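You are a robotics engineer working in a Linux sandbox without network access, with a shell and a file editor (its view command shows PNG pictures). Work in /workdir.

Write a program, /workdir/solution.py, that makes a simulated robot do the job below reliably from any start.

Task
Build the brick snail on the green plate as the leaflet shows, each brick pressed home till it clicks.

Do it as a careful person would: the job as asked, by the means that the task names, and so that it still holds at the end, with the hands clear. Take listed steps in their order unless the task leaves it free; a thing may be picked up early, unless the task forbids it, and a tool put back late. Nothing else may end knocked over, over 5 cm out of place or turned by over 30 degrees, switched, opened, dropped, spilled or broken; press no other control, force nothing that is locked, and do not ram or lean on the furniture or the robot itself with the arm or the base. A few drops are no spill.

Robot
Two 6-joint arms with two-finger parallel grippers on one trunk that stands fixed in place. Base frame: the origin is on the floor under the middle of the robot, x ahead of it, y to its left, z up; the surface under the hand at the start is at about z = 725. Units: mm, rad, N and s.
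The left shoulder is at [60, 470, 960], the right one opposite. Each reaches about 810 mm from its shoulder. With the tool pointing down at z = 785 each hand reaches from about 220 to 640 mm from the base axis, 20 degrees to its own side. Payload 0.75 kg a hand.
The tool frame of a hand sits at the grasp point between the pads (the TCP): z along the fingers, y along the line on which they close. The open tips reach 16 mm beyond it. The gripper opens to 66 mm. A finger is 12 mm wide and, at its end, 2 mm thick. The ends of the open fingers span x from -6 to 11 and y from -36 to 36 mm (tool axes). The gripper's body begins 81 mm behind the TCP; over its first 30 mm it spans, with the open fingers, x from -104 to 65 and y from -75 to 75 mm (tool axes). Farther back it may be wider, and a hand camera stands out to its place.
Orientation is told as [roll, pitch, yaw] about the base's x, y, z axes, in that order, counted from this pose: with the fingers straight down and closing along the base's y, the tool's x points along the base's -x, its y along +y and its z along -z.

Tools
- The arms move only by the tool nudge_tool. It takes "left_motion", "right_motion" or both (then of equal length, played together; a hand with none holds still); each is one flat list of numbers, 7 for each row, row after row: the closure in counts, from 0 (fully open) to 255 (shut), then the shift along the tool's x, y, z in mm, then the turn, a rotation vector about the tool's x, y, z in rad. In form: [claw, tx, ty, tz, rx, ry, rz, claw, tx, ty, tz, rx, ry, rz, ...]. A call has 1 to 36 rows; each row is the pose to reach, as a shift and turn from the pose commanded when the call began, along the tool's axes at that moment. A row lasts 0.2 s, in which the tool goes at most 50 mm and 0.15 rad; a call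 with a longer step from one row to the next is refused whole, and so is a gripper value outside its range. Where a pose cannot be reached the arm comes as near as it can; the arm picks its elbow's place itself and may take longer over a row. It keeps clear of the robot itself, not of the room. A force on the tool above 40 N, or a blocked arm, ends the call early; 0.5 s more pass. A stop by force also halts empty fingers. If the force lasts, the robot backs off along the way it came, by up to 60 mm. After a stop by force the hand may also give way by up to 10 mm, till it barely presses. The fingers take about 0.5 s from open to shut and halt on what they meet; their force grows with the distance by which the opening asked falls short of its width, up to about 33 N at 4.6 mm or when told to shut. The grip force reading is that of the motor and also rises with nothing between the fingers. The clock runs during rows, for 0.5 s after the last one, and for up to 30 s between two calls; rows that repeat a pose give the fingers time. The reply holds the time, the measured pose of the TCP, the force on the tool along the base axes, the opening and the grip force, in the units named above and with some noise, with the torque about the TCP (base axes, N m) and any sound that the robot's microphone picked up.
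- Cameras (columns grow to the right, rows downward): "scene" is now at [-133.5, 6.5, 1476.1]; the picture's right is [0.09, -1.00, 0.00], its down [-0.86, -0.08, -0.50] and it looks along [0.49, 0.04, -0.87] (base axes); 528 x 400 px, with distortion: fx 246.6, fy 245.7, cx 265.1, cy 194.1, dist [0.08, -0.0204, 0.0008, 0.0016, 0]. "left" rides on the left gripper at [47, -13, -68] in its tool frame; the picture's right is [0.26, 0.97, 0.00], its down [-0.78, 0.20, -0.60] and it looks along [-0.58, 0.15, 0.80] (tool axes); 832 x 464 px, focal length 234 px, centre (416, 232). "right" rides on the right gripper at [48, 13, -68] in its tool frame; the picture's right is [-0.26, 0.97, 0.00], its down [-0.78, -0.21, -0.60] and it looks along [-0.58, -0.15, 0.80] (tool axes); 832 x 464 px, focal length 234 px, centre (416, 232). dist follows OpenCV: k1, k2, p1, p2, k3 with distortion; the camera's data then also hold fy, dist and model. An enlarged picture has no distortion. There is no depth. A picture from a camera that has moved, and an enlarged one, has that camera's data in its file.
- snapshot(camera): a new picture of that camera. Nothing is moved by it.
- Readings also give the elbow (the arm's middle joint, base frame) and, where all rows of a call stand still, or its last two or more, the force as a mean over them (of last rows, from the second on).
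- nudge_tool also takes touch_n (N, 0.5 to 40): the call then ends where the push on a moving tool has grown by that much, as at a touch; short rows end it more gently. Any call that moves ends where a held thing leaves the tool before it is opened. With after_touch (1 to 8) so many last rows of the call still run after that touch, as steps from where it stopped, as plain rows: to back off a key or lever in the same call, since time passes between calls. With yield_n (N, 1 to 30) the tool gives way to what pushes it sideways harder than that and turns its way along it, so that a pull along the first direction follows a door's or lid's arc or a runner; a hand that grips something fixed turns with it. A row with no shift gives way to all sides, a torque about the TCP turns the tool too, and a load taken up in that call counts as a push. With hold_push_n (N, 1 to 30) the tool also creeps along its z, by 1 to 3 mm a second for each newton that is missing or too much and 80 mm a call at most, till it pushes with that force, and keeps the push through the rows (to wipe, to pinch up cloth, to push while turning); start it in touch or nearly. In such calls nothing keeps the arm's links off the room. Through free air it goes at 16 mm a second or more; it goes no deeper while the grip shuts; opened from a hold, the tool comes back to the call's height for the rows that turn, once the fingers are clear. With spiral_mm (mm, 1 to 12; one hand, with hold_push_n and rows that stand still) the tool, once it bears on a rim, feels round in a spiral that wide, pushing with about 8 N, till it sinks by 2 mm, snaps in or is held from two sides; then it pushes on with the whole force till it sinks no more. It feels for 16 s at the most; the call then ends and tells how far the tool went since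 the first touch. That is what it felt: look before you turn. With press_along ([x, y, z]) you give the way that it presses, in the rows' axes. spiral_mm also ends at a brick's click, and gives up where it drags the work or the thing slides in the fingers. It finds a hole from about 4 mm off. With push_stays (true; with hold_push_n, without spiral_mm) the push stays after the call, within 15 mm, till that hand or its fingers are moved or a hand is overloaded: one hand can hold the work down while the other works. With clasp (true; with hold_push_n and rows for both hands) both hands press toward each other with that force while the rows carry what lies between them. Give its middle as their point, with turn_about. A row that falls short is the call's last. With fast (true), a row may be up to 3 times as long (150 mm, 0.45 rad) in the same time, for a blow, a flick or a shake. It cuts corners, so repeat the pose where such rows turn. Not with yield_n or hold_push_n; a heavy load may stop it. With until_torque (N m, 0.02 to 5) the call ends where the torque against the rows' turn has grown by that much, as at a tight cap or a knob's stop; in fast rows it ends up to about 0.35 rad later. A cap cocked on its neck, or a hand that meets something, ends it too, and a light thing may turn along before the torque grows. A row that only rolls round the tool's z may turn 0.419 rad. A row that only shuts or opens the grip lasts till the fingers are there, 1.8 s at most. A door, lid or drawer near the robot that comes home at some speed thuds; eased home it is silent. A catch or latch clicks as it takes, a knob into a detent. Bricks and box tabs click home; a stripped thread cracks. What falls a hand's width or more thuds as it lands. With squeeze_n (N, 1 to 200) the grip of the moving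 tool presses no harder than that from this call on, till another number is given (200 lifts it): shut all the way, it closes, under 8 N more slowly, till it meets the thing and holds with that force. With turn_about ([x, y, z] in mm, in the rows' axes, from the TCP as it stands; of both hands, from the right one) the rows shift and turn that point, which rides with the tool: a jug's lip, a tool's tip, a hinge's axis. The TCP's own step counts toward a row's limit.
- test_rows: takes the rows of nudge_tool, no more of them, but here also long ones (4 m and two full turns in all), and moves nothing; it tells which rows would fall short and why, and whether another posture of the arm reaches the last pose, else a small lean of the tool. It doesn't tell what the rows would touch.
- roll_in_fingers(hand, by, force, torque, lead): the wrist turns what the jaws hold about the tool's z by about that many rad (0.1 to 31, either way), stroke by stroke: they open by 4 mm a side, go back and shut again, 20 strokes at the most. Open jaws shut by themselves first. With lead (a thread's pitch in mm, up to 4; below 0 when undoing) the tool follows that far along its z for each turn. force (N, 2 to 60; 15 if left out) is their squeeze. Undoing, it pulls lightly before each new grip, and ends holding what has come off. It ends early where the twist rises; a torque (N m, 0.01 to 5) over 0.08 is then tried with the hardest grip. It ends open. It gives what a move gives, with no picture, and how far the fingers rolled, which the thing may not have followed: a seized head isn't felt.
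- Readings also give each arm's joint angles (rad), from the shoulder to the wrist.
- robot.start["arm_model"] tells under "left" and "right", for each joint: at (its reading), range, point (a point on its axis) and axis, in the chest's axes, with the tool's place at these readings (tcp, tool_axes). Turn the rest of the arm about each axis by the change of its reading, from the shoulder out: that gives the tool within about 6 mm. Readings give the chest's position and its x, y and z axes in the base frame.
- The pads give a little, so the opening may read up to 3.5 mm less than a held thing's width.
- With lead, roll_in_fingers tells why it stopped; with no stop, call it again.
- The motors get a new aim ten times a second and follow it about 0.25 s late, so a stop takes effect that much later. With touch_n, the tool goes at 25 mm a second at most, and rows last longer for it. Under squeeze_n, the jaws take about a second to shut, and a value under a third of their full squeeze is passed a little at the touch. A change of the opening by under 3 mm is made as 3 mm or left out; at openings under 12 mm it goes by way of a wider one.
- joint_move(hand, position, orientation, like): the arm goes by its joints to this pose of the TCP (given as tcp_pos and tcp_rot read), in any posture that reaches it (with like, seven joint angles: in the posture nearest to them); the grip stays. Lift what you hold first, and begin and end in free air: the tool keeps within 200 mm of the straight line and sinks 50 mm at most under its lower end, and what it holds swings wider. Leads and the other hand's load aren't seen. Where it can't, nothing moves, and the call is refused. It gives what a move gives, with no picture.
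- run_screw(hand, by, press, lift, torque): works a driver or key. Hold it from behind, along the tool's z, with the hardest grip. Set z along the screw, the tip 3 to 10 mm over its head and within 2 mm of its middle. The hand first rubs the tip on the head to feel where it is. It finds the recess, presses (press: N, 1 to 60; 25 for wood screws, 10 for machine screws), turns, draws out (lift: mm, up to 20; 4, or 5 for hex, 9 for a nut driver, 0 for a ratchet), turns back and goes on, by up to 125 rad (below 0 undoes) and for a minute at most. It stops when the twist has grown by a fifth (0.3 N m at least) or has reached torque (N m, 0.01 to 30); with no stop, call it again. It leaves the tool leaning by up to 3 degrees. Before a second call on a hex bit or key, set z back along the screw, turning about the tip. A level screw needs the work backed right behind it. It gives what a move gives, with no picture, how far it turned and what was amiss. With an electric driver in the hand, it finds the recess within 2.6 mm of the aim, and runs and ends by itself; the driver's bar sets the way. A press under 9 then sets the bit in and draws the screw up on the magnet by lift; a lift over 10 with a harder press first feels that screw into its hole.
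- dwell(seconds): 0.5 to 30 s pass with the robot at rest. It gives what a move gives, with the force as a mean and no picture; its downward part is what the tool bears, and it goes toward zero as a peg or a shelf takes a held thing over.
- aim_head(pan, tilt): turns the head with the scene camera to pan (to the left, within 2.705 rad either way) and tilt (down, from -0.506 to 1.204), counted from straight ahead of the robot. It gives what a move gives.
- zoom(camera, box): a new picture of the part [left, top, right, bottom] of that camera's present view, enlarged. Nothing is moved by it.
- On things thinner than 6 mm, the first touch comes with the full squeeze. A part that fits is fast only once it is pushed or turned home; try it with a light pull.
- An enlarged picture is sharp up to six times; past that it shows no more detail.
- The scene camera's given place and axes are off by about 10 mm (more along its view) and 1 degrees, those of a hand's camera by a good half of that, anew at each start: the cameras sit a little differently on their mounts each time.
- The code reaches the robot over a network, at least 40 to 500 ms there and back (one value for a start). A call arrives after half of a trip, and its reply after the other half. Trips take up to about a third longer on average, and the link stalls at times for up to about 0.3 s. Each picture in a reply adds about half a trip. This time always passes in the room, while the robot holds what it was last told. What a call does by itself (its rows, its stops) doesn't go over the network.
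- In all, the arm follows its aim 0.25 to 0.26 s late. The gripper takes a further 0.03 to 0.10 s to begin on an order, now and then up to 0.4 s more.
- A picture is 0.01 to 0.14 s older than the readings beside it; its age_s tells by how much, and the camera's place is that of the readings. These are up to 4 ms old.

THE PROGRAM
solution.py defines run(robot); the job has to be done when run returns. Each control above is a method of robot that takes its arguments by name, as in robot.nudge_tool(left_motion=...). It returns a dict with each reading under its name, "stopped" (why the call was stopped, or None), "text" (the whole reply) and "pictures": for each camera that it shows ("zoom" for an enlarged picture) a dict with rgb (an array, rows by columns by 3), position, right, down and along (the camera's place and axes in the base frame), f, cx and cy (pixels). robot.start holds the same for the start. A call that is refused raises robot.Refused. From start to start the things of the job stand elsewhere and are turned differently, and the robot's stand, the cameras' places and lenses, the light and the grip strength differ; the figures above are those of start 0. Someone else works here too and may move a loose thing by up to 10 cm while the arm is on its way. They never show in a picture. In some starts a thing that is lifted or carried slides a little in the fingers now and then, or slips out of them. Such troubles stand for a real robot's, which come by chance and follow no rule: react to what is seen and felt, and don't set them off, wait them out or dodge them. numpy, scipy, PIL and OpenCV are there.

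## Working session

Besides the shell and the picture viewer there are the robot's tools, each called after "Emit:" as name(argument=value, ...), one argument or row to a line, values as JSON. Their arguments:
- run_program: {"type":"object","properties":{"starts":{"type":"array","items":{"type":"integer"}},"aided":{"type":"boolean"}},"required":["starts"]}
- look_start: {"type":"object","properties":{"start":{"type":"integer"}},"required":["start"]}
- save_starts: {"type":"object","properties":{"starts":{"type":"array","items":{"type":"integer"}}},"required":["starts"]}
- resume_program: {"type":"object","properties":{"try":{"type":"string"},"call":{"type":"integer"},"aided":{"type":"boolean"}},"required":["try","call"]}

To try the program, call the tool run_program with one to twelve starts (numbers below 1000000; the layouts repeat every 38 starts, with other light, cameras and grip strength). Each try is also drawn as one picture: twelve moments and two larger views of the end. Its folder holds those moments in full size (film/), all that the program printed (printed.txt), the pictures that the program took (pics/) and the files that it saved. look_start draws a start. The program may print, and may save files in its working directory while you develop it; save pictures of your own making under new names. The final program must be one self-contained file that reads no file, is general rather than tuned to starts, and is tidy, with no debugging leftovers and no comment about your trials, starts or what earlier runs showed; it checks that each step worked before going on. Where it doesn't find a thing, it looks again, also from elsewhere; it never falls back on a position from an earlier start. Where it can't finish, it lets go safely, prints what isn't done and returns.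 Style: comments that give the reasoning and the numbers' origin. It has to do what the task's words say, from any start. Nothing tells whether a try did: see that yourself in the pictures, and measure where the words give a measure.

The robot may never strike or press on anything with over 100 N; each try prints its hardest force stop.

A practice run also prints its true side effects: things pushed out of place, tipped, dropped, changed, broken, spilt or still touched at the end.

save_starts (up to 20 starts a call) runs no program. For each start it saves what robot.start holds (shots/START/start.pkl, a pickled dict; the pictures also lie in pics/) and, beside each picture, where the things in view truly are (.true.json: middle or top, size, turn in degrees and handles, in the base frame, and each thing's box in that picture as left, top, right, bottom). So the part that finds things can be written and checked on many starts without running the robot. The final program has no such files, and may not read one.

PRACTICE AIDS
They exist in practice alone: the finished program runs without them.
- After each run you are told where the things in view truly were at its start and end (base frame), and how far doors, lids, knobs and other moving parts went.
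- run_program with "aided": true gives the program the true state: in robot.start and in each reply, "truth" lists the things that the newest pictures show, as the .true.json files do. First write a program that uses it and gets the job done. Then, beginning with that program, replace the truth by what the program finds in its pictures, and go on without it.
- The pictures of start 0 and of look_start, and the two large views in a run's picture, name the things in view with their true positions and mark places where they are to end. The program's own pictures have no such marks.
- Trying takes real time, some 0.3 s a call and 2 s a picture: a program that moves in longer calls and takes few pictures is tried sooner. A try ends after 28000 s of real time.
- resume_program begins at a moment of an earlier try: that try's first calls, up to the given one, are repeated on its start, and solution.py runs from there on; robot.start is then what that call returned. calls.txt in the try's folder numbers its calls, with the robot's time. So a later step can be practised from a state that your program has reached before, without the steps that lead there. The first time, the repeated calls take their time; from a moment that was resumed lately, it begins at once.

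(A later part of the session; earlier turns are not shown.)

```bash
cd /workdir; cat src/b_vision.py
```

```text
# ---------------------------------------------------------------- fitting models to pictures

# X is a model's pose in the camera, score the share of its visible edge that was found in the picture:
# 0.55 to 0.9 where it lies right, under 0.4 where it doesn't.
Fit = namedtuple('Fit', 'X score')
Brick = namedtuple('Brick', 'kind colour pose score')
GOOD_FIT, FAIR_FIT = 0.45, 0.4               # the second for the plate from afar, where blur costs its studs 0.15


class View:
    """A picture with its camera. blockers are (shape, pose in the camera, margin) of things in the way."""

    def __init__(self, picture):
        self.rgb, self.f = picture['rgb'], picture['f']
        self.centre = np.array([picture['cx'], picture['cy']]) - 0.5
        U, _, V = np.linalg.svd(np.c_[picture['right'], picture['down'], picture['along']])
        self.pose = frame(U @ V, picture['position'])
        self.size = np.array(self.rgb.shape[1::-1])
        self.tone = cv2.GaussianBlur(self.rgb.astype(np.float32), (0, 0), 0.8)
        self.blockers, self.balance = [], np.ones(3, np.float32)

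    def project(self, P):
        return P[..., :2] / np.maximum(P[..., 2:], 1) * self.f + self.centre

    def free(self):
        """1 where no blocker stands in the picture."""
        mask = np.ones(self.rgb.shape[:2], np.uint8)
        for shape, X, _ in self.blockers:
            hull = cv2.convexHull(np.clip(self.project(apply(X, shape.corners)), -5000, 5000).astype(np.int32))
            cv2.fillConvexPoly(mask, hull, 0)
            cv2.polylines(mask, [hull], True, 0, 7)
        return mask

    def tint(self, colour):
        return tint(self.tone * self.balance, colour)


def table_balance(rgb):
    """Gains that take out a camera's cast and exposure: they bring the bare table to a standard beige."""
    c = rgb.reshape(-1, 3).astype(np.float32)
    warmth = (c[:, 0] - c[:, 2]) / (c[:, 0] + 10)
    wood = c[(warmth > 0.22) & (warmth < 0.55) & (c[:, 0] > c[:, 1]) & (c[:, 0] > np.percentile(c[:, 0], 40))]
    return np.float32([200, 162, 120]) / np.median(wood, axis=0) if len(wood) else np.ones(3, np.float32)


def tint(c, colour):
    """How much each pixel of a balanced picture looks like that colour, 0 to 1.

    Glare adds white light, which leaves (g - b) / (r - b) alone when it is taken of the light, the squares of the
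    values: 0.45 for yellow, 0.19 for orange, 0.02 for red. The table shares its hue with yellow, but has a
    saturation of only 0.38, and more only where it lies in deep shade."""
    r, g, b = c[..., 0], c[..., 1], c[..., 2]
    saturation, hue = (r - b) / (r + 10), (g * g - b * b) / np.maximum(r * r - b * b, 1)

    def ramp(v, low, high):
        return np.clip((v - low) / (high - low), 0, 1)

    return {'yellow': lambda: ramp(saturation, 0.5, 0.64) * ramp(hue, 0.26, 0.34) * ramp(r, 40, 80),
            'orange': lambda: ramp(saturation, 0.45, 0.6) * ramp(hue, 0.06, 0.1) * ramp(hue, 0.32, 0.26) * ramp(r, 50, 110),
            'red': lambda: ramp(saturation, 0.25, 0.45) * ramp(hue, 0.1, 0.06) * ramp(r, 25, 50),
            'black': lambda: ramp(c.max(-1), 75, 45) * ramp(r - b, 55, 35),
            'green': lambda: ramp((g - r) / (g + 20), 0, 0.1),
            'wood': lambda: ramp(saturation, 0.26, 0.32) * ramp(saturation, 0.56, 0.5) * ramp(hue, 0.2, 0.3) * ramp(r, 60, 90),
            'pale': lambda: ramp(saturation, 0.28, 0.22) * ramp(r, 90, 110)}[colour]()


def visible(view, parts, X):
    """Rows of (point, tangent, on a stud, part's number) of the parts [(shape, pose)] that the view can see."""
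    eye, rows = inv(X)[:3, 3], []
    for k, (shape, A) in enumerate(parts):
        e = shape.edges(apply(inv(A), eye))
        rows.append(np.c_[apply(A, e[:, :3]), e[:, 3:6] @ A[:3, :3].T, e[:, 6], np.full(len(e), k)])
    e = np.vstack(rows)
    P = apply(X, e[:, :3])
    uv = view.project(P)
    e = e[(P[:, 2] > 15) & (uv > 3).all(1) & (uv < view.size - 4).all(1)]
    for k, (shape, A) in enumerate(parts if len(parts) > 1 else ()):
        e = e[(e[:, 7] == k) | ~shape.hides(apply(inv(A), eye), apply(inv(A), e[:, :3]), -0.05)]
    for shape, Y, margin in view.blockers:
        e = e[~shape.hides(inv(Y)[:3, 3], apply(inv(Y) @ X, e[:, :3]), margin)]
    return e


def probe(view, e, X, reach):
    """Across each edge point: where the picture has edges (px), how clear they are, and how the pose moves the point."""
    P = apply(X, e[:, :3])
    uv = view.project(P)
    along = view.project(P + 0.1 * e[:, 3:6] @ X[:3, :3].T) - uv
    along /= np.linalg.norm(along, axis=1)[:, None] + 1e-9
    across, steps = np.c_[-along[:, 1], along[:, 0]], np.arange(-reach - 2, reach + 3)
    profile = 0
    for side in (-1, 0, 1):
        grid = ((uv + side * along)[:, None] + across[:, None] * steps[:, None]).astype(np.float32)
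        profile = profile + cv2.remap(view.tone, grid, None, cv2.INTER_LINEAR, borderMode=cv2.BORDER_REPLICATE) / 3
    slope = np.linalg.norm(profile[:, 2:] - profile[:, :-2], axis=2) / 2
    before, here, after = slope[:, :-2], slope[:, 1:-1], slope[:, 2:]
    where = steps[2:-2] + np.clip(0.5 * (before - after) / np.minimum(before - 2 * here + after, -1e-9), -0.5, 0.5)
    contrast = here / (profile[:, 2:-2].mean(2) + 30)      # relative, so that edges in shade count; grain gives 0.02
    clear = np.where((here >= before) & (here > after), contrast ** 2 / (contrast ** 2 + 0.04 ** 2), 0)
    pull = (np.c_[across, -(across * P[:, :2]).sum(1) / P[:, 2]] * (view.f / P[:, 2:])) @ X[:3, :3]
    return where, clear, np.c_[pull, np.cross(e[:, :3], pull)]


def fit(view, parts, X, sigma, spreads, prior=None, studs=True):
    """Pull a model onto the picture's edges, heeding those within ever smaller spreads (mm) of its own.

    sigma tells how far the pose may leave the prior, as a shift and a turn in the model's axes."""
    prior, stiffness = X if prior is None else prior, np.diag(1 / np.square(sigma))
    for spread in spreads:
        e = visible(view, parts, X)
        e = e if studs else e[e[:, 6] == 0]
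        if len(e) < 12:
            return Fit(X, 0.0)
        px = max(0.6, spread * view.f / np.median(apply(X, e[:, :3])[:, 2]))
        where, clear, J = probe(view, e, X, int(np.ceil(2.5 * px)) + 1)
        x, off = np.zeros(6), untwist(inv(prior) @ X)
        for _ in range(5):
            weight = clear * np.exp(-0.5 * ((where - (J @ x)[:, None]) / px) ** 2)
            total = weight.sum(1)
            trusted = J.T * total / (total + 0.15) / (4 * px) ** 2    # neighbouring points err together, hence the 4
            aim = (weight * where).sum(1) / (total + 1e-9)
            x = np.linalg.solve(trusted @ J + stiffness, trusted @ aim - stiffness @ off)
        X = X @ twist(x)
    return Fit(X, float(weight.max(1).mean()))


def search(view, parts, X, reach, yaws, colour=None, blur=1.2):
    """The best places, best first, for a model that is slid (mm) and turned in its own level plane.

    The picture is laid out on the plane of the first part's top, where sliding the model only shifts its pattern."""
    top, eye = parts[0][0].top, inv(X)[:3, 3]
    radius = max(np.linalg.norm(apply(A, shape.corners)[:, :2], axis=1).max() for shape, A in parts)
    scale = float(np.clip(view.f / np.linalg.norm(eye), 0.8, 1.6 / blur))
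    m = int((radius + 6 + min(25 * np.hypot(*eye[:2]) / max(eye[2] - top, 1), 60)) * scale)
    n = m + int(reach * scale)
    plane = np.array([[1 / scale, 0, -n / scale], [0, 1 / scale, -n / scale], [0, 0, top], [0, 0, 1]])
    to_picture = np.array([[view.f, 0, view.centre[0]], [0, view.f, view.centre[1]], [0, 0, 1]]) @ (X @ plane)[:3]

    def laid_out(image, border=cv2.BORDER_CONSTANT):
        return cv2.warpPerspective(image, to_picture, (2 * n + 1,) * 2, borderMode=border,
                                   flags=cv2.INTER_LINEAR | cv2.WARP_INVERSE_MAP)

    def onto_plane(P):
        return (eye + (P - eye) * ((top - eye[2]) / (P[:, 2:] - eye[2])))[:, :2] * scale + m

    # Edges are told by twice their angle, so that it doesn't matter which side is the brighter one.
    tone = cv2.GaussianBlur(np.log(laid_out(view.tone, cv2.BORDER_REPLICATE) + 30), (0, 0), 0.6)
    free = cv2.erode(laid_out(view.free()), np.ones((3, 3), np.uint8)).astype(np.float32)
    gx, gy = (cv2.Sobel(tone, -1, *d, ksize=3, scale=1 / 8) for d in ((1, 0), (0, 1)))
    xx, yy, xy = (gx * gx).sum(2), (gy * gy).sum(2), (gx * gy).sum(2)
    field = np.dstack([xx - yy, 2 * xy]) * (free / (xx + yy + 0.04 ** 2))[..., None]
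    field = cv2.GaussianBlur(field, (0, 0), 0.6 * blur * scale)
    coloured = None if colour is None else (2 * laid_out(view.tint(colour)) - 1) * free
    found = []
    for yaw in yaws:
        Z = at(yaw=yaw)
        e = visible(view, parts, X @ Z)
        if len(e) < 12:
            continue
        P = apply(Z, e[:, :3])
        uv = onto_plane(P)
        angle = 2 * bearing((onto_plane(P + 0.1 * e[:, 3:6] @ Z[:3, :3].T) - uv).T)
        column, row = np.clip(uv.round().astype(int), 0, 2 * m).T
        pattern = np.zeros((2 * m + 1, 2 * m + 1, 2), np.float32)
        np.add.at(pattern, (row, column), -np.c_[np.cos(angle), np.sin(angle)] / len(e))
        score = cv2.matchTemplate(field, pattern, cv2.TM_CCORR)
        if colour:                                   # the colour within the outline and none in 4 mm around it
            body = np.zeros(pattern.shape[:2], np.uint8)
            cv2.fillConvexPoly(body, cv2.convexHull(onto_plane(apply(Z, parts[0][0].corners)).round().astype(np.int32)), 1)
            rim = cv2.dilate(body, np.ones((2 * int(4 * scale) + 1,) * 2, np.uint8)) - body
            contrast = (body / body.sum() - rim / max(rim.sum(), 1)).astype(np.float32)
            score += 0.25 * cv2.matchTemplate(coloured, contrast, cv2.TM_CCORR)
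        _, best, _, spot = cv2.minMaxLoc(score)
        found.append(Fit(X @ at(*(np.array(spot) - (n - m)) / scale, 0, yaw), best))
    return sorted(found, key=lambda f: -f.score)


def find_mount(view, stated, width):
    """Where a hand's camera truly sits in the tool's frame, from the outlines of its two fingers."""
    parts = [(FINGER_OUTLINE[side], at(y=side * width / 2)) for side in (1, -1)]
    tone, grey = view.tone, view.rgb.max(2).astype(np.float32)
    dark = 200 * np.clip(grey / np.percentile(grey, 75), 0.2, 0.65)     # first only black against not black
    view.tone, view.blockers = cv2.GaussianBlur(np.dstack([dark] * 3), (0, 0), 0.8), []
    rough = fit(view, parts, inv(stated), [15, 15, 15, 0.003, 0.003, 0.003], (8, 6, 4, 2, 1, 0.5, 0.3))
    view.tone = tone
    fine = fit(view, parts, rough.X, [15, 15, 15, 0.01, 0.01, 0.01], (0.4, 0.3, 0.3), prior=inv(stated))
    return inv(fine.X), fine.score


def best_of(fits):
    return max(fits, key=lambda f: f.score, default=Fit(np.eye(4), 0.0))


def count_studs(view, parts, X):
    """The model moved to the right row of studs, and how many studs' worth of green the picture shows on it there.

    Edges match nearly as well a row or two further on, but then green is left outside the plate's outline, or warm
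    colour (table, bricks) gets inside it. Glare and blocked spots count for neither; in doubt the model stays."""
    x, y = np.meshgrid(np.arange(-126, 127, 4.0), np.arange(-78, 79, 4.0))            # 16 samples to a stud
    P = np.c_[x.ravel(), y.ravel(), np.full(x.size, PLATE_H)]
    uv = view.project(apply(X, P)).round().astype(int)
    seen = (apply(X, P)[:, 2] > 15) & (uv >= 0).all(1) & (uv < view.size).all(1)
    P, (column, row), eye = P[seen], uv[seen].T, inv(X)[:3, 3]
    r, g, _ = (view.tone[row, column] * view.balance).T
    lead = (g - r) / (g + r + 20)                                                       # -0.1 for the table
    green = np.sign(lead) * np.clip((np.abs(lead) - 0.02) / 0.05, 0, 1) * view.free()[row, column] / 16

    def shown(move):
        bare = outside(move, SHAPES['plate'].half, P) < 0
        for shape, A in parts[1:]:
            bare[bare] = ~shape.hides(apply(inv(move @ A), eye), apply(inv(move @ A), P[bare]), 0)
        return green[bare].sum()

    moves = [at(i * PITCH, j * PITCH) for i in range(-3, 4) for j in range(-2, 3)]
    move = max(moves, key=lambda move: shown(move) - 0.6 * np.abs(move[:2, 3]).sum() / PITCH)
    return X @ move, shown(move)


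def find_snail(view, parts, X, reach, yaws):
    """Search for the plate with what is built on it. A fit to less than five studs' worth of green is worth less."""
    sigma, starts, fits = [10, 10, 10, 0.07, 0.07, 0.07], [X], []
    for rough in search(view, parts, X, reach, yaws, 'green', blur=1.5)[:2]:
        starts += [rough.X, fit(view, parts, rough.X, sigma, (4, 3, 2, 1), studs=False).X]
    for start in starts:
        found = fit(view, parts, start, sigma, (2, 1.5, 1, 1))
        for _ in range(2):
            counted, green = count_studs(view, parts, found.X)
            found = fit(view, parts, counted, sigma, (1, 0.5, 0.3, 0.3))
        fits.append(Fit(found.X, found.score * min(green / 5, 1)))
    return best_of(fits)


# ---------------------------------------------------------------- finding things on the table

LARGEST_PATCH = 6000                          # mm^2: twice what a 2 x 4 brick covers in a slanting view


def disc(diameter):
    return cv2.getStructuringElement(cv2.MORPH_ELLIPSE, (diameter, diameter))


class Overhead:
    """Views laid out on a level plane at one pixel to the mm: columns along the base's x, rows along its y."""

    def __init__(self, views, low, high, z):
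        self.views, self.low, self.z = views, np.array(low, float), z
        x, y = np.meshgrid(np.arange(low[0], high[0]), np.arange(low[1], high[1]))
        points = np.dstack([x, y, np.full(x.shape, z)])
        self.tone, self.seen = np.zeros(points.shape, np.float32), np.zeros(x.shape, np.uint8)
        self.source, inset = np.zeros(x.shape, int), np.zeros(x.shape)
        for k, view in enumerate(views):
            uv = view.project(apply(inv(view.pose), points)).astype(np.float32)
            margin = np.minimum(uv, view.size - 1 - uv).min(2)
            take = margin > inset
            self.tone[take] = (cv2.remap(view.tone, uv, None, cv2.INTER_LINEAR) * view.balance)[take]
            self.seen[take] = cv2.remap(view.free(), uv, None, cv2.INTER_NEAREST)[take]
            self.source[take], inset[take] = k, margin[take]

    def mask(self, colour):
        tone = self.tone
        if colour in KINDS_OF:
            # Glare can bleach a brick to the table's beige. An island of colour in a grey tray is a brick all the
            # same, so there most of the white is taken out.
            warm = (tone[..., 0] - tone[..., 2] > 0.3 * (tone[..., 0] + 10)).astype(np.uint8)
            _, label, stats, _ = cv2.connectedComponentsWithStats(cv2.morphologyEx(warm, cv2.MORPH_OPEN, disc(7)))
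            island = (stats[label, cv2.CC_STAT_AREA] < LARGEST_PATCH) & (colour != 'black')
            tone = tone - 0.6 * (island * tone.min(2))[..., None]
        return (tint(tone, colour) > 0.5).astype(np.uint8) * self.seen

    def patches(self, colour, least, most):
        """Outlines (base x, y) of the patches of a colour with an area within bounds, the largest first."""
        mask = self.mask(colour)
        if colour != 'black':                        # glare may leave only the studs coloured
            mask = cv2.morphologyEx(mask, cv2.MORPH_CLOSE, disc(9))
        mask = cv2.morphologyEx(mask, cv2.MORPH_OPEN, disc(9))             # lines of shade are thinner
        outlines = cv2.findContours(mask, cv2.RETR_EXTERNAL, cv2.CHAIN_APPROX_NONE)[0]
        outlines = sorted((o for o in outlines if least < cv2.contourArea(o) < most), key=cv2.contourArea, reverse=True)
        return [(o[:, 0] + self.low).astype(np.float32) for o in outlines]

    def room(self, colour):
        """For each point, how far (mm) a surface of this colour stays bare around it."""
        bare = cv2.morphologyEx(self.mask(colour), cv2.MORPH_CLOSE, disc(3))
        return cv2.distanceTransform(bare, cv2.DIST_L2, 5)

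    def view_of(self, p):
        column, row = np.clip(p[:2] - self.low, 0, np.array(self.seen.shape[::-1]) - 1).astype(int)
        return self.views[self.source[row, column]]


def rectangle(outline, z):
    """The pose of the smallest rectangle round an outline, its x along the longer side."""
    centre, size, angle = cv2.minAreaRect(outline)
    return at(*centre, z, np.radians(angle + 90 * (size[1] > size[0])))


def overlap(view, kind, X, outline, z):
    """Area of intersection over area of union, of a brick's silhouette and a patch laid out at the height z."""
    eye, P = view.pose[:3, 3], apply(view.pose @ X, SHAPES[kind].corners)
    silhouette = cv2.convexHull((eye + (P - eye) * (z - eye[2]) / (P[:, 2:] - eye[2]))[:, :2].astype(np.float32))
    patch = cv2.convexHull(outline)
    both = cv2.intersectConvexConvex(silhouette, patch)[0]
    return both / (cv2.contourArea(silhouette) + cv2.contourArea(patch) - both)


def match_brick(view, kind, colour, pose, reach, yaws):
    """An upright brick of this kind near a pose: its pose in the camera and score."""
    return best_of(fit(view, alone(kind), rough.X, [8, 8, 4, 0.02, 0.02, 0.1], (1.5, 1, 0.7, 0.5, 0.3, 0.25))
                   for rough in search(view, alone(kind), inv(view.pose) @ pose, reach, yaws, colour)[:2])


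def find_plate(above, parts, last):
    """The plate among the green patches, or None. Of its two ends, the head is that nearer to the last pose's."""
    found = []
    for outline in above.patches('green', 2000, 30000):
        box = rectangle(outline, TABLE)
        if last is not None and box[:3, 0] @ last[:3, 0] < 0:
            box = box @ at(yaw=np.pi)
        view = above.view_of(box[:3, 3])
        f = find_snail(view, parts, inv(view.pose) @ box, 20 if len(parts) == 1 else 45, np.radians([-4, 0, 4]))
        found.append((f.score, view.pose @ f.X))
    score, pose = max(found, key=lambda f: f[0], default=(0, None))
    return pose if score > FAIR_FIT else None


def find_bricks(above, colours, plate):
    """The upright bricks of these colours that lie loose in the views."""
    printed = [cv2.convexHull(o) for o in above.patches('green', 500, np.inf)       # the leaflet's pictures
               if outside(plate, SHAPES['plate'].half, [*o.mean(0), TABLE]) > 30]
    found = []
    for colour in colours:
        for outline in above.patches(colour, 100, 900 if colour == 'black' else LARGEST_PATCH):
            centre = outline.mean(0)
            if any(cv2.pointPolygonTest(hull, centre.tolist(), True) > -3 for hull in printed):
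                continue
            view, guesses = above.view_of(centre), []
            for kind in KINDS_OF[colour]:
                yaws = [0] if kind == 'round' else np.arange(0, TURN_OF_SYMMETRY[kind], np.pi / 24)
                f = match_brick(view, kind, colour, at(*centre, (TABLE + TRAY_FLOOR) / 2), 22, yaws)
                if f.score > 0:
                    cover = overlap(view, kind, f.X, outline, above.z)
                    guesses.append(Brick(kind, colour, view.pose @ f.X, (f.score + cover) / 2))
            found += sorted(guesses, key=lambda b: b.score)[-1:]
    return [b._replace(pose=level(b.pose, b.pose[2, 3])) for b in found if b.score > GOOD_FIT]
```

```bash
cd /workdir; cat src/c_arm.py
```

```text
# ---------------------------------------------------------------- the arms

JOINTS = [0, 1, 3, 4, 5, 6]                  # the third of the seven readings is no joint
WRIST = 200.0                                # from the TCP back to the wrist's centre
REACH = 592.0                                # from shoulder to wrist: 606 with a straight elbow, which has no give left
OPEN = 65.8

# Friction and weight keep a joint off its command: these are reading minus command after a move up the joint's scale
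# and after one down it. STIFFNESS (N mm / rad) is the torque that the readings show for each rad of that lag.
LAG = np.array([[-2, -6, -7, -5, -1, -1], [2.5, 36, 0, 0, 5, 3]]) * 1e-3
STIFFNESS = np.array([200, 235, 350, 50, 90, 15]) * 1e3
USUAL_OFFSET = np.array([0.025, 0.015, 0.025, 0.04, 0.04, 0.06])       # the tool lies 2 to 6 degrees off its readings

# A held brick, with its pose in the tool's frame: as last seen, and as last measured in an enlarged view.
Load = namedtuple('Load', 'kind colour pose measured')


class Arm:
    """One arm with its hand and camera. q is what the joints read, cmd what they are told, q + offset where they are."""

    def __init__(self, rig, name):
        self.rig, self.name, start = rig, name, rig.robot.start
        model, chest = start['arm_model'][name], frame(np.transpose(start['chest axes']), start['chest position'])
        self.zero, self.points = np.array(model['at'])[JOINTS], apply(chest, model['point'])[JOINTS]
        self.axes = np.array(model['axis'])[JOINTS] @ chest[:3, :3].T
        self.axes /= np.linalg.norm(self.axes, axis=1)[:, None]
        self.tool = chest @ frame(Rotation.from_matrix(np.transpose(model['tool_axes'])).as_matrix(), model['tcp'])
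        self.shoulder = self.points[1]
        self.offset, self.sights, self.failures = np.zeros(6), [], []
        self.claw, self.load, self.parked = 0, None, False
        self.read(start)
        self.cmd, self.balance = self.q, np.ones(3, np.float32)
        self.mount = self.stated_mount = inv(self.fk(self.q)) @ View(start['pictures'][name]).pose

    def read(self, reply):
        R = Rotation.from_euler('xyz', reply[self.name + '_tcp_rot']).as_matrix() @ FINGERS_DOWN
        self.q = self.ik(frame(R, reply[self.name + '_tcp_pos']), np.array(reply[self.name + '_joint angles'])[JOINTS])
        self.width, self.force = reply[self.name + '_gripper_width'], reply[self.name + '_wrist_force'][2]

    def chain(self, q):
        """The tool's pose and its Jacobian."""
        T, axes, points = np.eye(4), [], []
        for axis, point, angle in zip(self.axes, self.points, q - self.zero):
            axes.append(T[:3, :3] @ axis)
            points.append(apply(T, point))
            R = rot(axis * angle)
            T = T @ frame(R, point - R @ point)
        T = T @ self.tool
        return T, np.c_[np.cross(axes, T[:3, 3] - points), axes].T

    def fk(self, q):
        return self.chain(q)[0]

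    def ik(self, goal, q):
        weight = np.array([1, 1, 1, WRIST, WRIST, WRIST])
        for _ in range(40):
            T, J = self.chain(q)
            error, J = weight * np.r_[goal[:3, 3] - T[:3, 3], rotvec(goal[:3, :3] @ T[:3, :3].T)], weight[:, None] * J
            if np.linalg.norm(error) < 0.005:
                break
            step = np.linalg.solve(J.T @ J + np.eye(6), J.T @ error)
            q = q + step * min(1, 0.4 / np.abs(step).max())
        return q

    @property
    def pose(self):
        return self.fk(self.q + self.offset)

    def stretch(self, T):
        """From the shoulder to the wrist, with the tool at T."""
        return T[:3, 3] - WRIST * T[:3, 2] - self.shoulder

    def strain(self, T):
        """How awkward a pose is: 0 at ease, about 4 at the end of the reach or of the last joint's range."""
        stretch = self.stretch(T)
        reach, roll = np.linalg.norm(stretch), abs(wrap(lean_and_yaw(T)[1] - bearing(stretch)))
        if not 200 < reach < REACH or roll > 2.75:               # the last joint ends at 3.05
            return np.inf
        return (max(reach - 540, 0) / 25) ** 2 + (max(roll - 2.15, 0) / 0.3) ** 2

    def within_reach(self, T):
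        """The pose T, drawn level toward the shoulder if it lies too far out."""
        stretch = self.stretch(T)
        most = np.sqrt(max((REACH + 4) ** 2 - stretch[2] ** 2, 1))
        return at(*stretch[:2] * min(most / np.linalg.norm(stretch[:2]) - 1, 0)) @ T

    def line(self, A, B, step=40.0):
        """Poses on the straight way from A to B. The hand turns the way round that the last joint's range allows."""
        (lean_a, yaw_a), (lean_b, yaw_b) = lean_and_yaw(A), lean_and_yaw(B)
        yaw_a, yaw_b = (out + wrap(yaw - out) for yaw, out in ((yaw_a, bearing(self.stretch(A))), (yaw_b, bearing(self.stretch(B)))))
        way, turn = B[:3, 3] - A[:3, 3], np.hypot(yaw_b - yaw_a, np.linalg.norm(lean_b - lean_a))
        n = int(max(np.linalg.norm(way) / step, turn / 0.135)) + 1
        return [frame(rot(lean_a + (lean_b - lean_a) * t) @ rot([0, 0, yaw_a + (yaw_b - yaw_a) * t]) @ FINGERS_DOWN,
                      A[:3, 3] + way * t) for t in np.arange(1, n + 1) / n]

    def rows(self, origin, aims):
        return [round(float(v), 6) for T in aims for v in (self.claw, *untwist(inv(origin) @ T))]

    def play(self, aims, pressing=False):
        """Command these poses in turn. Only a press may be stopped by force."""
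        origin, queue = self.fk(self.cmd), []
        for a, b in zip([origin] + aims, aims):                   # a row may go 50 mm and 0.15 rad
            d = untwist(inv(a) @ b)
            n = int(max(np.linalg.norm(d[:3]) / 48, np.linalg.norm(d[3:]) / 0.145)) + 1
            queue += [a @ twist(d * i / n) for i in range(1, n + 1)]
        self.parked = False
        while queue:
            batch, queue = queue[:21], queue[21:]                 # 21 rows stay within half a turn
            reply = self.rig.call('nudge_tool', **{self.name + '_motion': self.rows(origin, batch)})
            if reply['stopped']:
                self.cmd = self.q
                if not pressing or 'force' not in reply['stopped']:
                    raise Trouble(reply['stopped'])
                break
            for origin in batch:
                self.cmd = self.ik(origin, self.cmd)
        if self.load and not self.holds():
            raise Trouble('the brick has left the fingers')

    def go(self, *goals, step=40.0):
        """Move through free air by way of these poses, with each joint's lag made up for."""
        path = [T for A, B in zip((self.pose,) + goals, goals) for T in self.line(A, B, step)]
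        path[-1:] = self.line(([self.pose] + path)[-2], path[-1], 20.0)        # ease off, or the joints overshoot
        self.cmd = self.q - np.clip(self.q - self.cmd, LAG[0] - 0.007, LAG[1] + 0.007)   # the robot may have given way
        q, cmd, aims = self.q, self.cmd, []
        for T in path:
            wanted = self.ik(self.within_reach(T), q + self.offset) - self.offset
            moves = np.abs(wanted - q) > 0.001
            cmd = np.where(moves, wanted - np.where(wanted > q, *LAG), cmd)
            q = np.where(moves, wanted, q)
            aims.append(self.fk(cmd))
        self.play(aims)

    def shift(self, way):
        """A short step without any turn, which the robot follows more exactly than one that turns."""
        here = self.q + self.offset
        there = self.fk(self.cmd + self.ik(at(*way) @ self.pose, here) - here)
        aim = self.fk(self.cmd)
        n = int(np.linalg.norm(way) / 4) + 1
        self.play([at(*(there[:3, 3] - aim[:3, 3]) * i / n) @ aim for i in range(1, n + 1)])

    def push(self, force, point):
        """Bring the force read on the tool to this value, pressing straight down at a point.

        A command that simply lies lower would also push sideways, as the joints aren't equally soft, and drag the
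        plate. So each joint is wound up by just the torque that it has to bear."""
        T, J = self.chain(self.q + self.offset)
        lever = (J[:3].T + np.cross(J[3:].T, point - T[:3, 3]))[:, 2]
        wind = -lever * (force - self.force) / STIFFNESS
        self.play([self.fk(self.cmd + wind * t) for t in (0.5, 1)], pressing=True)

    def grip(self, opening):
        claw = int(np.clip(round(255 * (1 - opening / OPEN)), 0, 255))
        if claw != self.claw:
            self.claw = claw
            self.play([self.fk(self.cmd)])

    def holds(self):
        return self.width > 4                                     # even a single stud is 9 mm wide

    def clear_of_body(self, T, spare):
        """Whether the robot would let the tool come down to T, with so many mm to spare toward its platform."""
        if T[0, 3] > 310:                                         # the platform ends at about x = 160
            return True
        q, aims = self.q + self.offset, []
        for pose in self.line(self.pose, raised(T, 90))[::-3][::-1] + [T, at(-spare, 0, -spare) @ T]:
            q = self.ik(self.within_reach(pose), q)
            aims.append(self.fk(q - self.offset))
        reply = self.rig.call('test_rows', **{self.name + '_motion': self.rows(self.fk(self.cmd), aims)})
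        return 'fall short' not in reply['text']

    @contextmanager
    def attempt(self, T):
        try:
            yield
        except Trouble:
            self.failures.append(T)
            raise

    def doubt(self, T):
        """The cost of a pose like those at which this arm has failed before."""
        return 8 * sum(np.linalg.norm(untwist(inv(failed) @ T) / [30, 30, 30, 0.15, 0.15, 0.3]) < 1 for failed in self.failures)

    def look(self, centre=None, radius=None):
        """The hand camera's view, enlarged round a point if one is given."""
        box = None
        if centre is not None:
            picture = self.rig.robot.start['pictures'][self.name]
            middle, p = np.array([picture['cx'], picture['cy']]), apply(inv(self.pose @ self.mount), centre)
            half = middle * min(radius * picture['f'] / p[2] / middle[1], 1)
            spot = np.clip(p[:2] / p[2] * picture['f'] + middle, half, 2 * middle - half)
            box = np.r_[spot - half, spot + half]
        view = self.rig.picture(self.name, box)
        self.q = self.ik(view.pose @ inv(self.stated_mount), self.q)
        view.pose, view.balance = self.pose @ self.mount, self.balance
        view.blockers = [(FINGER_BULK[side], inv(self.mount) @ at(y=side * self.width / 2), 1.5) for side in (1, -1)]
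        return view

    def learn(self, X):
        """Correct the offsets that tilt and lift the tool by a sight of the plate, which lies flat on the table."""
        self.sights.append((self.q, self.mount @ X))

        def errors(middle):
            offset = np.r_[self.offset[0], middle, self.offset[5]]
            plates = np.array([self.fk(q + offset) @ Y for q, Y in self.sights[-5:]])
            return np.r_[plates[:, :2, 2].ravel() / 0.005, (plates[:, 2, 3] - TABLE) / 1.5, offset / USUAL_OFFSET]

        self.offset[1:5] = least_squares(errors, self.offset[1:5], x_scale=0.02).x


class Rig:
    """The robot: keeps both arms' readings up to date and counts the bricks that it has heard click home."""

    def __init__(self, robot):
        self.robot, self.home = robot, 0
        self.arms = [Arm(self, 'left'), Arm(self, 'right')]

    def call(self, control, **arguments):
        try:
            reply = getattr(self.robot, control)(**arguments)
        except self.robot.Refused as refusal:
            raise Trouble(f'{control} was refused: {refusal}') from None
        if 'left_tcp_pos' in reply:
            for arm in self.arms:
                arm.read(reply)
        heard = ' '.join(line for line in reply['text'].splitlines() if line.startswith('heard'))
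        self.home += heard.count('click') - heard.count('pop')    # a brick that is pried loose pops
        return reply

    def picture(self, camera, box=None):
        if box is None:
            return View(self.call('snapshot', camera=camera)['pictures'][camera])
        return View(self.call('zoom', camera=camera, box=[float(v) for v in box])['pictures']['zoom'])
```

```bash
cd /workdir; sed -n 1,330p src/d_builder.py
```

```text
# ---------------------------------------------------------------- choosing how to move a brick

# One leg of a brick's way: the tool's pose at the pick, how the brick then sits in the hand, and the spot where it is
# set down for another leg (None if it goes to its seat).
Leg = namedtuple('Leg', 'cost arm brick grasp held spot')
PITCHES, ROLLS = np.radians([0, 12, -12, 24, -24]), np.radians([0, 10, -10, 18, -18])
PLAY = 13.0                                  # the fingers open this much wider than a brick, to fit between neighbours
SURE = 0.57                                  # true bricks score 0.6 to 0.9 in find_bricks, shadows and floor less


def grasp_of(kind, turn, pitch=0.0, roll=0.0):
    """The tool's pose in a brick's frame. The tips hold its upper half, which keeps them above the trays' rims."""
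    tips = (1.2 if kind == 'tile' else 9.0) + 4.8 * abs(np.sin(pitch))
    return at(z=tips, yaw=turn) @ frame(FINGERS_DOWN @ rot([0, pitch, 0]) @ rot([roll, 0, 0])) @ at(z=-TIP)


def lean_cost(kind, pitch):
    """A lean gains reach, but is worse to see and to press with, most of all for the thin tile."""
    return (18 * abs(pitch) + 30 * pitch ** 2) * (1.6 if kind == 'tile' else 1)


def pick_turns(kind):
    return np.arange(0, 2 * np.pi - 0.01, dict(slope=np.pi, round=np.pi / 4).get(kind, TURN_OF_SYMMETRY[kind]))


def seat_turns(kind, turn):
    """The fingers go down on both sides of the snail's wall; for an eye, before and behind it, clear of the other."""
    return [turn] if kind == 'slope' else np.array([0, np.pi]) + (np.pi / 2 if kind == 'round' else 0)


def hand_points(opening):
    """Points on the fingers, the camera and the gripper's body (tool axes), from the measures given for them."""
    fingers = [(x * across, side * (opening / 2 + y), z) for x in (-1, 1) for side in (-1, 1)
               for across, y, z in ((5, 1, TIP), (9, 7, 4), (14, 15, -14), (26, 28, -42))]
    camera = product((30, 65), (-30, 0, 30), [-50])
    body = product(np.linspace(-104, 65, 7), np.linspace(-75, 75, 6), [-81])
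    return np.array([*fingers, *camera, *body])


def crowding(T, kind, things):
    """How deep (mm) the open hand at T would reach into the things [(shape, pose)], with 3 mm to spare."""
    P, depth = apply(T, hand_points(2 * SHAPES[kind].half[1] + PLAY)), 0.0
    for shape, pose in things:
        if np.linalg.norm(pose[:2, 3] - T[:2, 3]) < 150:
            under = pose[2, 3] + shape.top + STUD_H - P[:, 2]
            depth = max(depth, 3 + np.minimum(under, -outside(pose, shape.half, P)).max())
    return depth


# ---------------------------------------------------------------- the job

TABLE_AREA = (170, -620), (720, 620)         # all of the table that the arms can reach
TOUCH = STUD_H + 0.9                         # the last height over the seat at which a brick is still steered
FLUSH = 1.6                                  # a brick stands 3.3 mm above its seat till it snaps down; half of that


class Builder:
    def __init__(self, robot):
        self.rig = Rig(robot)
        self.arms = self.rig.arms
        self.built, self.parts = [], alone('plate')              # the steps done, and their model in the plate's frame
        self.plate, self.bricks, self.room, self.scene_error, self.calibrated = None, [], {}, np.zeros(3), False

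    # ---- getting about

    def snail(self):
        return [(shape, self.plate @ A) for shape, A in self.parts]

    def lifted(self, T):
        """The tool's pose, raised if need be till a held brick, 26 mm under the TCP, is well above everything."""
        tops = [TRAY_FLOOR + BRICK_H]
        if self.plate is not None:                               # the snail counts in full from 50 mm off
            tops += [pose[2, 3] + shape.top - max(outside(pose, shape.half, T[:3, 3]) - 50, 0) for shape, pose in self.snail()]
        return raised(T, max(max(tops) + 50 - T[2, 3], 0))

    def travel(self, arm, goal, climb=True):
        """Straight up, across above the loose bricks and the snail, and straight down to the goal."""
        self.make_way(arm)
        start = self.lifted(arm.pose)
        arm.go(*[start, *map(self.lifted, arm.line(start, goal))] * int(climb), goal)

    def make_way(self, arm):
        for other in self.arms:
            if other is not arm:
                self.park(other)

    def park(self, arm):
        """Out to the arm's own side, where it hides nothing from the scene camera and is in nobody's way."""
        if not arm.parked:
            arm.go(raised(arm.pose, max(870 - arm.pose[2, 3], 0)), pointing_down([300, arm.shoulder[1], 1000], 0))
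            arm.parked = True

    # ---- finding things

    def survey(self):
        """Find the plate, the loose bricks and the free room with the scene camera."""
        for arm in self.arms:
            self.park(arm)
        self.rig.call('aim_head', pan=0.0, tilt=0.95)
        whole, views = self.rig.picture('scene'), []
        for y in (320, 0, -320):                                 # three enlargements span the table
            middle, half = whole.project(apply(inv(whole.pose), [410, y, TABLE])), 0.33 * whole.f * whole.size / whole.size[0]
            views.append(self.rig.picture('scene', np.r_[middle - half, middle + half]))
        balance = table_balance(np.vstack([view.rgb for view in views]))
        for view in views:
            view.pose, view.balance = at(*-self.scene_error) @ view.pose, balance
        plate = find_plate(Overhead(views, *TABLE_AREA, TABLE + PLATE_H), self.parts, self.plate)
        if plate is None:
            raise Trouble("the plate isn't to be seen")
        self.plate = level(plate, TABLE)
        for view in views:                                       # the plate's size tells the camera's true height
            view.pose = raised(view.pose, TABLE - plate[2, 3])
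            self.hide_snail(view)
        above = Overhead(views, *TABLE_AREA, TRAY_RIM - 5)
        self.bricks = find_bricks(above, KINDS_OF, self.plate)
        self.room = {TABLE: above.room('wood'), TRAY_FLOOR: above.room('pale') - 10}       # less a tray's rim

    def hide_snail(self, view, margin=1.5):
        view.blockers = view.blockers + [(shape, inv(view.pose) @ pose, margin) for shape, pose in self.snail()[1:]]

    def calibrate_camera(self, arm):
        """The hand's camera looks at its own fingers, with the table behind them."""
        side = np.sign(arm.shoulder[1])
        for y, yaw in ((300, 0), (150, 0.8), (350, -0.8)):
            self.travel(arm, pointing_down([330, side * y, TABLE + 150], side * yaw))
            view = arm.look()
            mount, score = find_mount(view, arm.stated_mount, arm.width)
            if score > 0.6:
                arm.mount, arm.balance = mount, table_balance(view.rgb)
                return
        raise Trouble(f"the {arm.name} camera doesn't make out its fingers")

    def calibrate(self):
        """Each hand looks at the plate. That ties both arms and the scene camera together."""
        for arm in self.arms:
            self.calibrate_camera(arm)
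            out = self.plate[:3, 3] - arm.shoulder
            distance, back = np.hypot(*out[:2]), WRIST + 140
            lean = np.arcsin(np.clip((distance - 530) / back, 0, 0.7))          # from afar it points at the plate
            self.travel(arm, self.plate @ at(yaw=bearing(out) - bearing(self.plate[:, 0]))
                        @ frame(FINGERS_DOWN @ rot([0, -lean, 0])) @ at(z=WRIST - back))
            self.find_snail_again(arm, arm.look())

        def errors(x):                                           # the plate's place, and each arm's offsets
            plate, rows = self.plate @ at(x[0], x[1], 0, x[2]), [x[:3] / [20, 20, 0.02]]
            for arm, offset in zip(self.arms, x[3:].reshape(2, 6)):
                q, Y = arm.sights[-1]
                rows += [untwist(inv(plate) @ arm.fk(q + offset) @ Y) / [2, 2, 1.5, 0.005, 0.005, 0.01], offset / USUAL_OFFSET]
            return np.concatenate(rows)

        x = least_squares(errors, np.zeros(15), x_scale=[10, 10] + [0.02] * 13).x
        if np.hypot(*x[:2]) > 50 or np.abs(errors(x)).max() > 4:
            raise Trouble('the plate was moved while the hands looked at it')
        self.arms[0].offset, self.arms[1].offset = x[3:].reshape(2, 6)
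        self.scene_error -= self.plate[:3, :3] @ [x[0], x[1], 0]

    def find_snail_again(self, arm, view):
        """The plate's pose from a wide view. It may have been moved by 100 mm."""
        X = inv(view.pose) @ level(self.plate, TABLE)
        found = find_snail(view, self.parts, X, 40, np.radians([-5, 0, 5]))
        if found.score < 0.52:
            found = best_of([found, find_snail(view, self.parts, X, 130, np.radians(np.arange(-44, 45, 4)))])
        if found.score < FAIR_FIT:
            raise Trouble("the hand's camera doesn't find the plate")
        arm.learn(found.X)
        view.pose = arm.pose @ arm.mount
        return view.pose @ found.X

    def look_round(self, view, colour):
        """Put what a hand's view shows of one colour in the place of what was known there."""
        self.hide_snail(view)
        centre = view.pose[:2, 3].round()
        above = Overhead([view], centre - 260, centre + 260, TRAY_RIM)
        for new in find_bricks(above, [colour], self.plate):
            if new.score > SURE:
                self.bricks = [b for b in self.bricks if np.linalg.norm(b.pose[:2, 3] - new.pose[:2, 3]) > 14 or b.colour != colour] + [new]

    def scout(self, kind, colour):
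        """Look for a brick with the hands' cameras, also back toward the platform, which hides a strip of table."""
        for arm in self.arms:
            side = np.sign(arm.shoulder[1])
            for x, y, yaw in ((330, 330, 2.2), (330, 120, 1.5), (420, 300, 0)):
                self.travel(arm, pointing_down([x, side * y, TABLE + 170], -side * yaw))
                self.look_round(arm.look(), colour)
                if any(b[:2] == (kind, colour) and b.score > SURE for b in self.bricks):
                    return

    def forget(self, brick):
        self.bricks = [b for b in self.bricks if b is not brick]

    # ---- planning

    def picks(self, brick, rolls=ROLLS):
        """Ways to take a brick as (cost, arm, turn, pitch, roll)."""
        things = self.snail() + [(SHAPES[b.kind], b.pose) for b in self.bricks if b is not brick]
        for arm, turn, pitch, roll in product(self.arms, pick_turns(brick.kind), PITCHES, rolls):
            T = brick.pose @ grasp_of(brick.kind, turn, pitch, roll)
            cost = arm.strain(T) + lean_cost(brick.kind, pitch) + (6 + 20 * abs(roll) if roll else 0)
            if cost < np.inf:
                yield cost + crowding(T, brick.kind, things) / 2 + arm.doubt(T), arm, turn, pitch, roll

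    def seatings(self, arm, kind, seat, turn, pitch):
        """Ways to set a brick on its seat as (cost, its pose in the hand)."""
        here, grasps = level(self.plate, TABLE) @ seat, [grasp_of(kind, t, pitch) for t in seat_turns(kind, turn)]
        return [(2 * arm.strain(here @ G) + arm.doubt(here @ G), inv(G)) for G in grasps]

    def direct_legs(self, brick, seat, rolls=ROLLS):
        for cost, arm, turn, pitch, roll in self.picks(brick, rolls):
            for more, held in self.seatings(arm, brick.kind, seat, turn, pitch):
                yield Leg(cost + more, arm, brick, grasp_of(brick.kind, turn, pitch, roll), held, None)

    def spots(self, kind, near):
        """A few free places for a brick, as (x, y, z), those with the least near(place) first."""
        need, places = np.linalg.norm(SHAPES[kind].half) + 22, []
        for (z, room), x, y in product(self.room.items(), range(275, 560, 15), range(-450, 451, 15)):
            p, spare = np.array([x, y, z]), room[y - TABLE_AREA[0][1], x - TABLE_AREA[0][0]] - need
            spare = min(spare, outside(self.plate, SHAPES['plate'].half, p) - need)
            if spare > -12 and all(np.linalg.norm(b.pose[:3, 3] - p) > need + SHAPES[b.kind].half[0] for b in self.bricks):
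                places.append((near(p) + max(-spare, 0) / 2, p))
        chosen = []
        for _, p in sorted(places, key=lambda place: place[0]):
            if len(chosen) < 4 and all(np.linalg.norm(p - other) > 40 for other in chosen):
                chosen.append(p)
        return chosen

    def relay_legs(self, brick, seat):
        """First legs to a spot that both arms reach, from where the brick can go on to its seat."""
        picks = sorted(self.picks(brick), key=lambda pick: pick[0])[:30]
        shared = self.spots(brick.kind, lambda p: sum(arm.strain(pointing_down(p + TIP * UP, 0)) for arm in self.arms)
                            if abs(p[1]) < 70 else 50 + abs(p[1]) / 10)
        for p, yaw in product(shared, np.arange(0, TURN_OF_SYMMETRY[brick.kind] - 0.01, np.pi / 4)):
            onward = min((leg.cost for leg in self.direct_legs(brick._replace(pose=at(*p, yaw)), seat, [0])), default=np.inf)
            for (cost, arm, turn, pitch, roll), spin in product(picks, np.arange(0, 2 * np.pi - 0.01, max(TURN_OF_SYMMETRY[brick.kind], np.pi / 4))):
                spot, G = at(*p, yaw + spin), grasp_of(brick.kind, turn, pitch)
                cost += 7 + onward + arm.strain(spot @ G)         # a second pick is worth a fair lean
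                if cost < np.inf:
                    cost += crowding(spot @ G, brick.kind, self.snail()) / 2
                yield Leg(cost, arm, brick, grasp_of(brick.kind, turn, pitch, roll), inv(G), spot)

    def plan(self, step):
        """The best next leg for any brick that this step can use, or None."""
        bricks, seat = [b for b in self.bricks if b[:2] == step[:2]], seat_of(step)
        bricks = [b for b in bricks if b.score > SURE] or bricks
        legs = [leg for b in bricks for leg in self.direct_legs(b, seat)]
        legs += [leg for b in bricks for leg in self.relay_legs(b, seat)]
        tested = set()
        for leg in sorted((leg for leg in legs if leg.cost < np.inf), key=lambda leg: leg.cost):
            T = leg.brick.pose @ leg.grasp
            if T.tobytes() not in tested:
                tested.add(T.tobytes())
                self.make_way(leg.arm)
                if leg.arm.clear_of_body(T, 10):
                    return leg
        return None

    def choose_head(self):
        """The plate is the same from both ends, so the head goes where the arms have it easiest."""
        def effort(turn):
            return sum(min(min(cost + lean_cost(step.kind, pitch), 100) for arm, t, pitch in product(self.arms, pick_turns(step.kind), PITCHES)
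                           for cost, _ in self.seatings(arm, step.kind, at(yaw=turn) @ seat_of(step), t, pitch))
                       for step in STEPS)

        self.plate = self.plate @ at(yaw=min((0, np.pi), key=effort))

    # ---- taking a brick and putting it down

    def spy(self, arm, brick, view, reach):
        """The brick's pose from a view of it, or None if it is no longer there."""
        self.hide_snail(view)
        yaws = [0] if brick.kind == 'round' else np.radians(np.arange(-9, 10, 3))
        found = match_brick(view, brick.kind, brick.colour, brick.pose, reach, yaws)
        pose = view.pose @ found.X
        return level(pose, pose[2, 3]) if found.score > GOOD_FIT else None

    def fetch(self, leg):
        """Take the leg's brick. False if it isn't where it was; what the hand saw is then noted instead."""
        arm, brick = leg.arm, leg.brick
        self.forget(brick)
        arm.grip(OPEN)
        self.travel(arm, raised(brick.pose @ leg.grasp, 75))
        view = arm.look()
        pose = self.spy(arm, brick, view, 28)
        if pose is not None:
            arm.grip(2 * SHAPES[brick.kind].half[1] + PLAY)
            arm.go(raised(pose @ leg.grasp, 28))
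            pose = self.spy(arm, brick._replace(pose=pose), arm.look(apply(pose, [0, 0, 12]), 55), 8)
        if pose is None:
            arm.grip(OPEN)
            arm.go(raised(brick.pose @ leg.grasp, 140))
            self.look_round(arm.look(), brick.colour)
            return False
        if not arm.clear_of_body(pose @ leg.grasp, 5):
            self.bricks.append(brick._replace(pose=pose))
            return False
        with arm.attempt(pose @ leg.grasp):
            self.take(arm, brick, pose @ leg.grasp, leg.held)
        arm.go(raised(arm.pose, 30), step=15)
        self.feel(arm)
        return True

    def take(self, arm, brick, goal, held):
        """Bring the fingers down round a brick and shut them. A move ends up to 5 mm off, so short steps follow."""
        arm.go(raised(goal, 23), step=15)
        rest = arm.force
        for h, allowed in ((20, 2), (18, 2.5), (17, 3), (8, 0), (0, 1.8), (0, 1.8), (0, 1.8)):
            miss = apply(raised(goal, h), [0, 0, TIP]) - apply(arm.pose, [0, 0, TIP])
            if np.hypot(*miss[:2]) > allowed or h == 0 and abs(miss[2]) > (1 if brick.kind == 'tile' else 2):
                arm.shift(miss)
            if arm.force > rest + 12:
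                raise Trouble('the fingers have met something')
        if np.linalg.norm((goal - arm.pose)[:3, 3]) > 5.5:
            raise Trouble("the hand doesn't get to the brick")
        arm.grip(0)
        if abs(arm.width - 2 * SHAPES[brick.kind].half[1] + 1) > 3.5:            # the pads give about 1 mm
            raise Trouble(f'the fingers closed to {arm.width} mm')
        arm.load = Load(brick.kind, brick.colour, held, held)

    def feel(self, arm):
        """Measure how the brick sits in the hand. Between the pads it can slide along x and z and turn about y."""
        kind, colour, _, pose = arm.load
        view = arm.look(apply(arm.pose @ pose, [0, 0, 10]), SHAPES[kind].half[0] + 18)
        parts, sigma = alone(kind), [3, 3, 3, 0.015, 0.015, 0.015]
        best = fit(view, parts, inv(arm.mount) @ pose, sigma, (1, 0.7, 0.5, 0.3, 0.25))
        if best.score < 0.75:
            for z, pitch in product((0, 4, -4), (0, 0.12, -0.12, 0.24, -0.24)):
                start = inv(arm.mount) @ at(z=TIP) @ frame(rot([0, pitch, 0]), (0, 0, z - TIP)) @ pose
                for rough in search(view, parts, start, 9, [0], colour):
                    other = fit(view, parts, rough.X, sigma, (1.5, 1, 0.7, 0.5, 0.3, 0.25))
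                    best = best_of([best, Fit(other.X, other.score - (0.06 if pitch else 0.02))])
            best = fit(view, parts, best.X, sigma, (0.7, 0.5, 0.3, 0.25))
```

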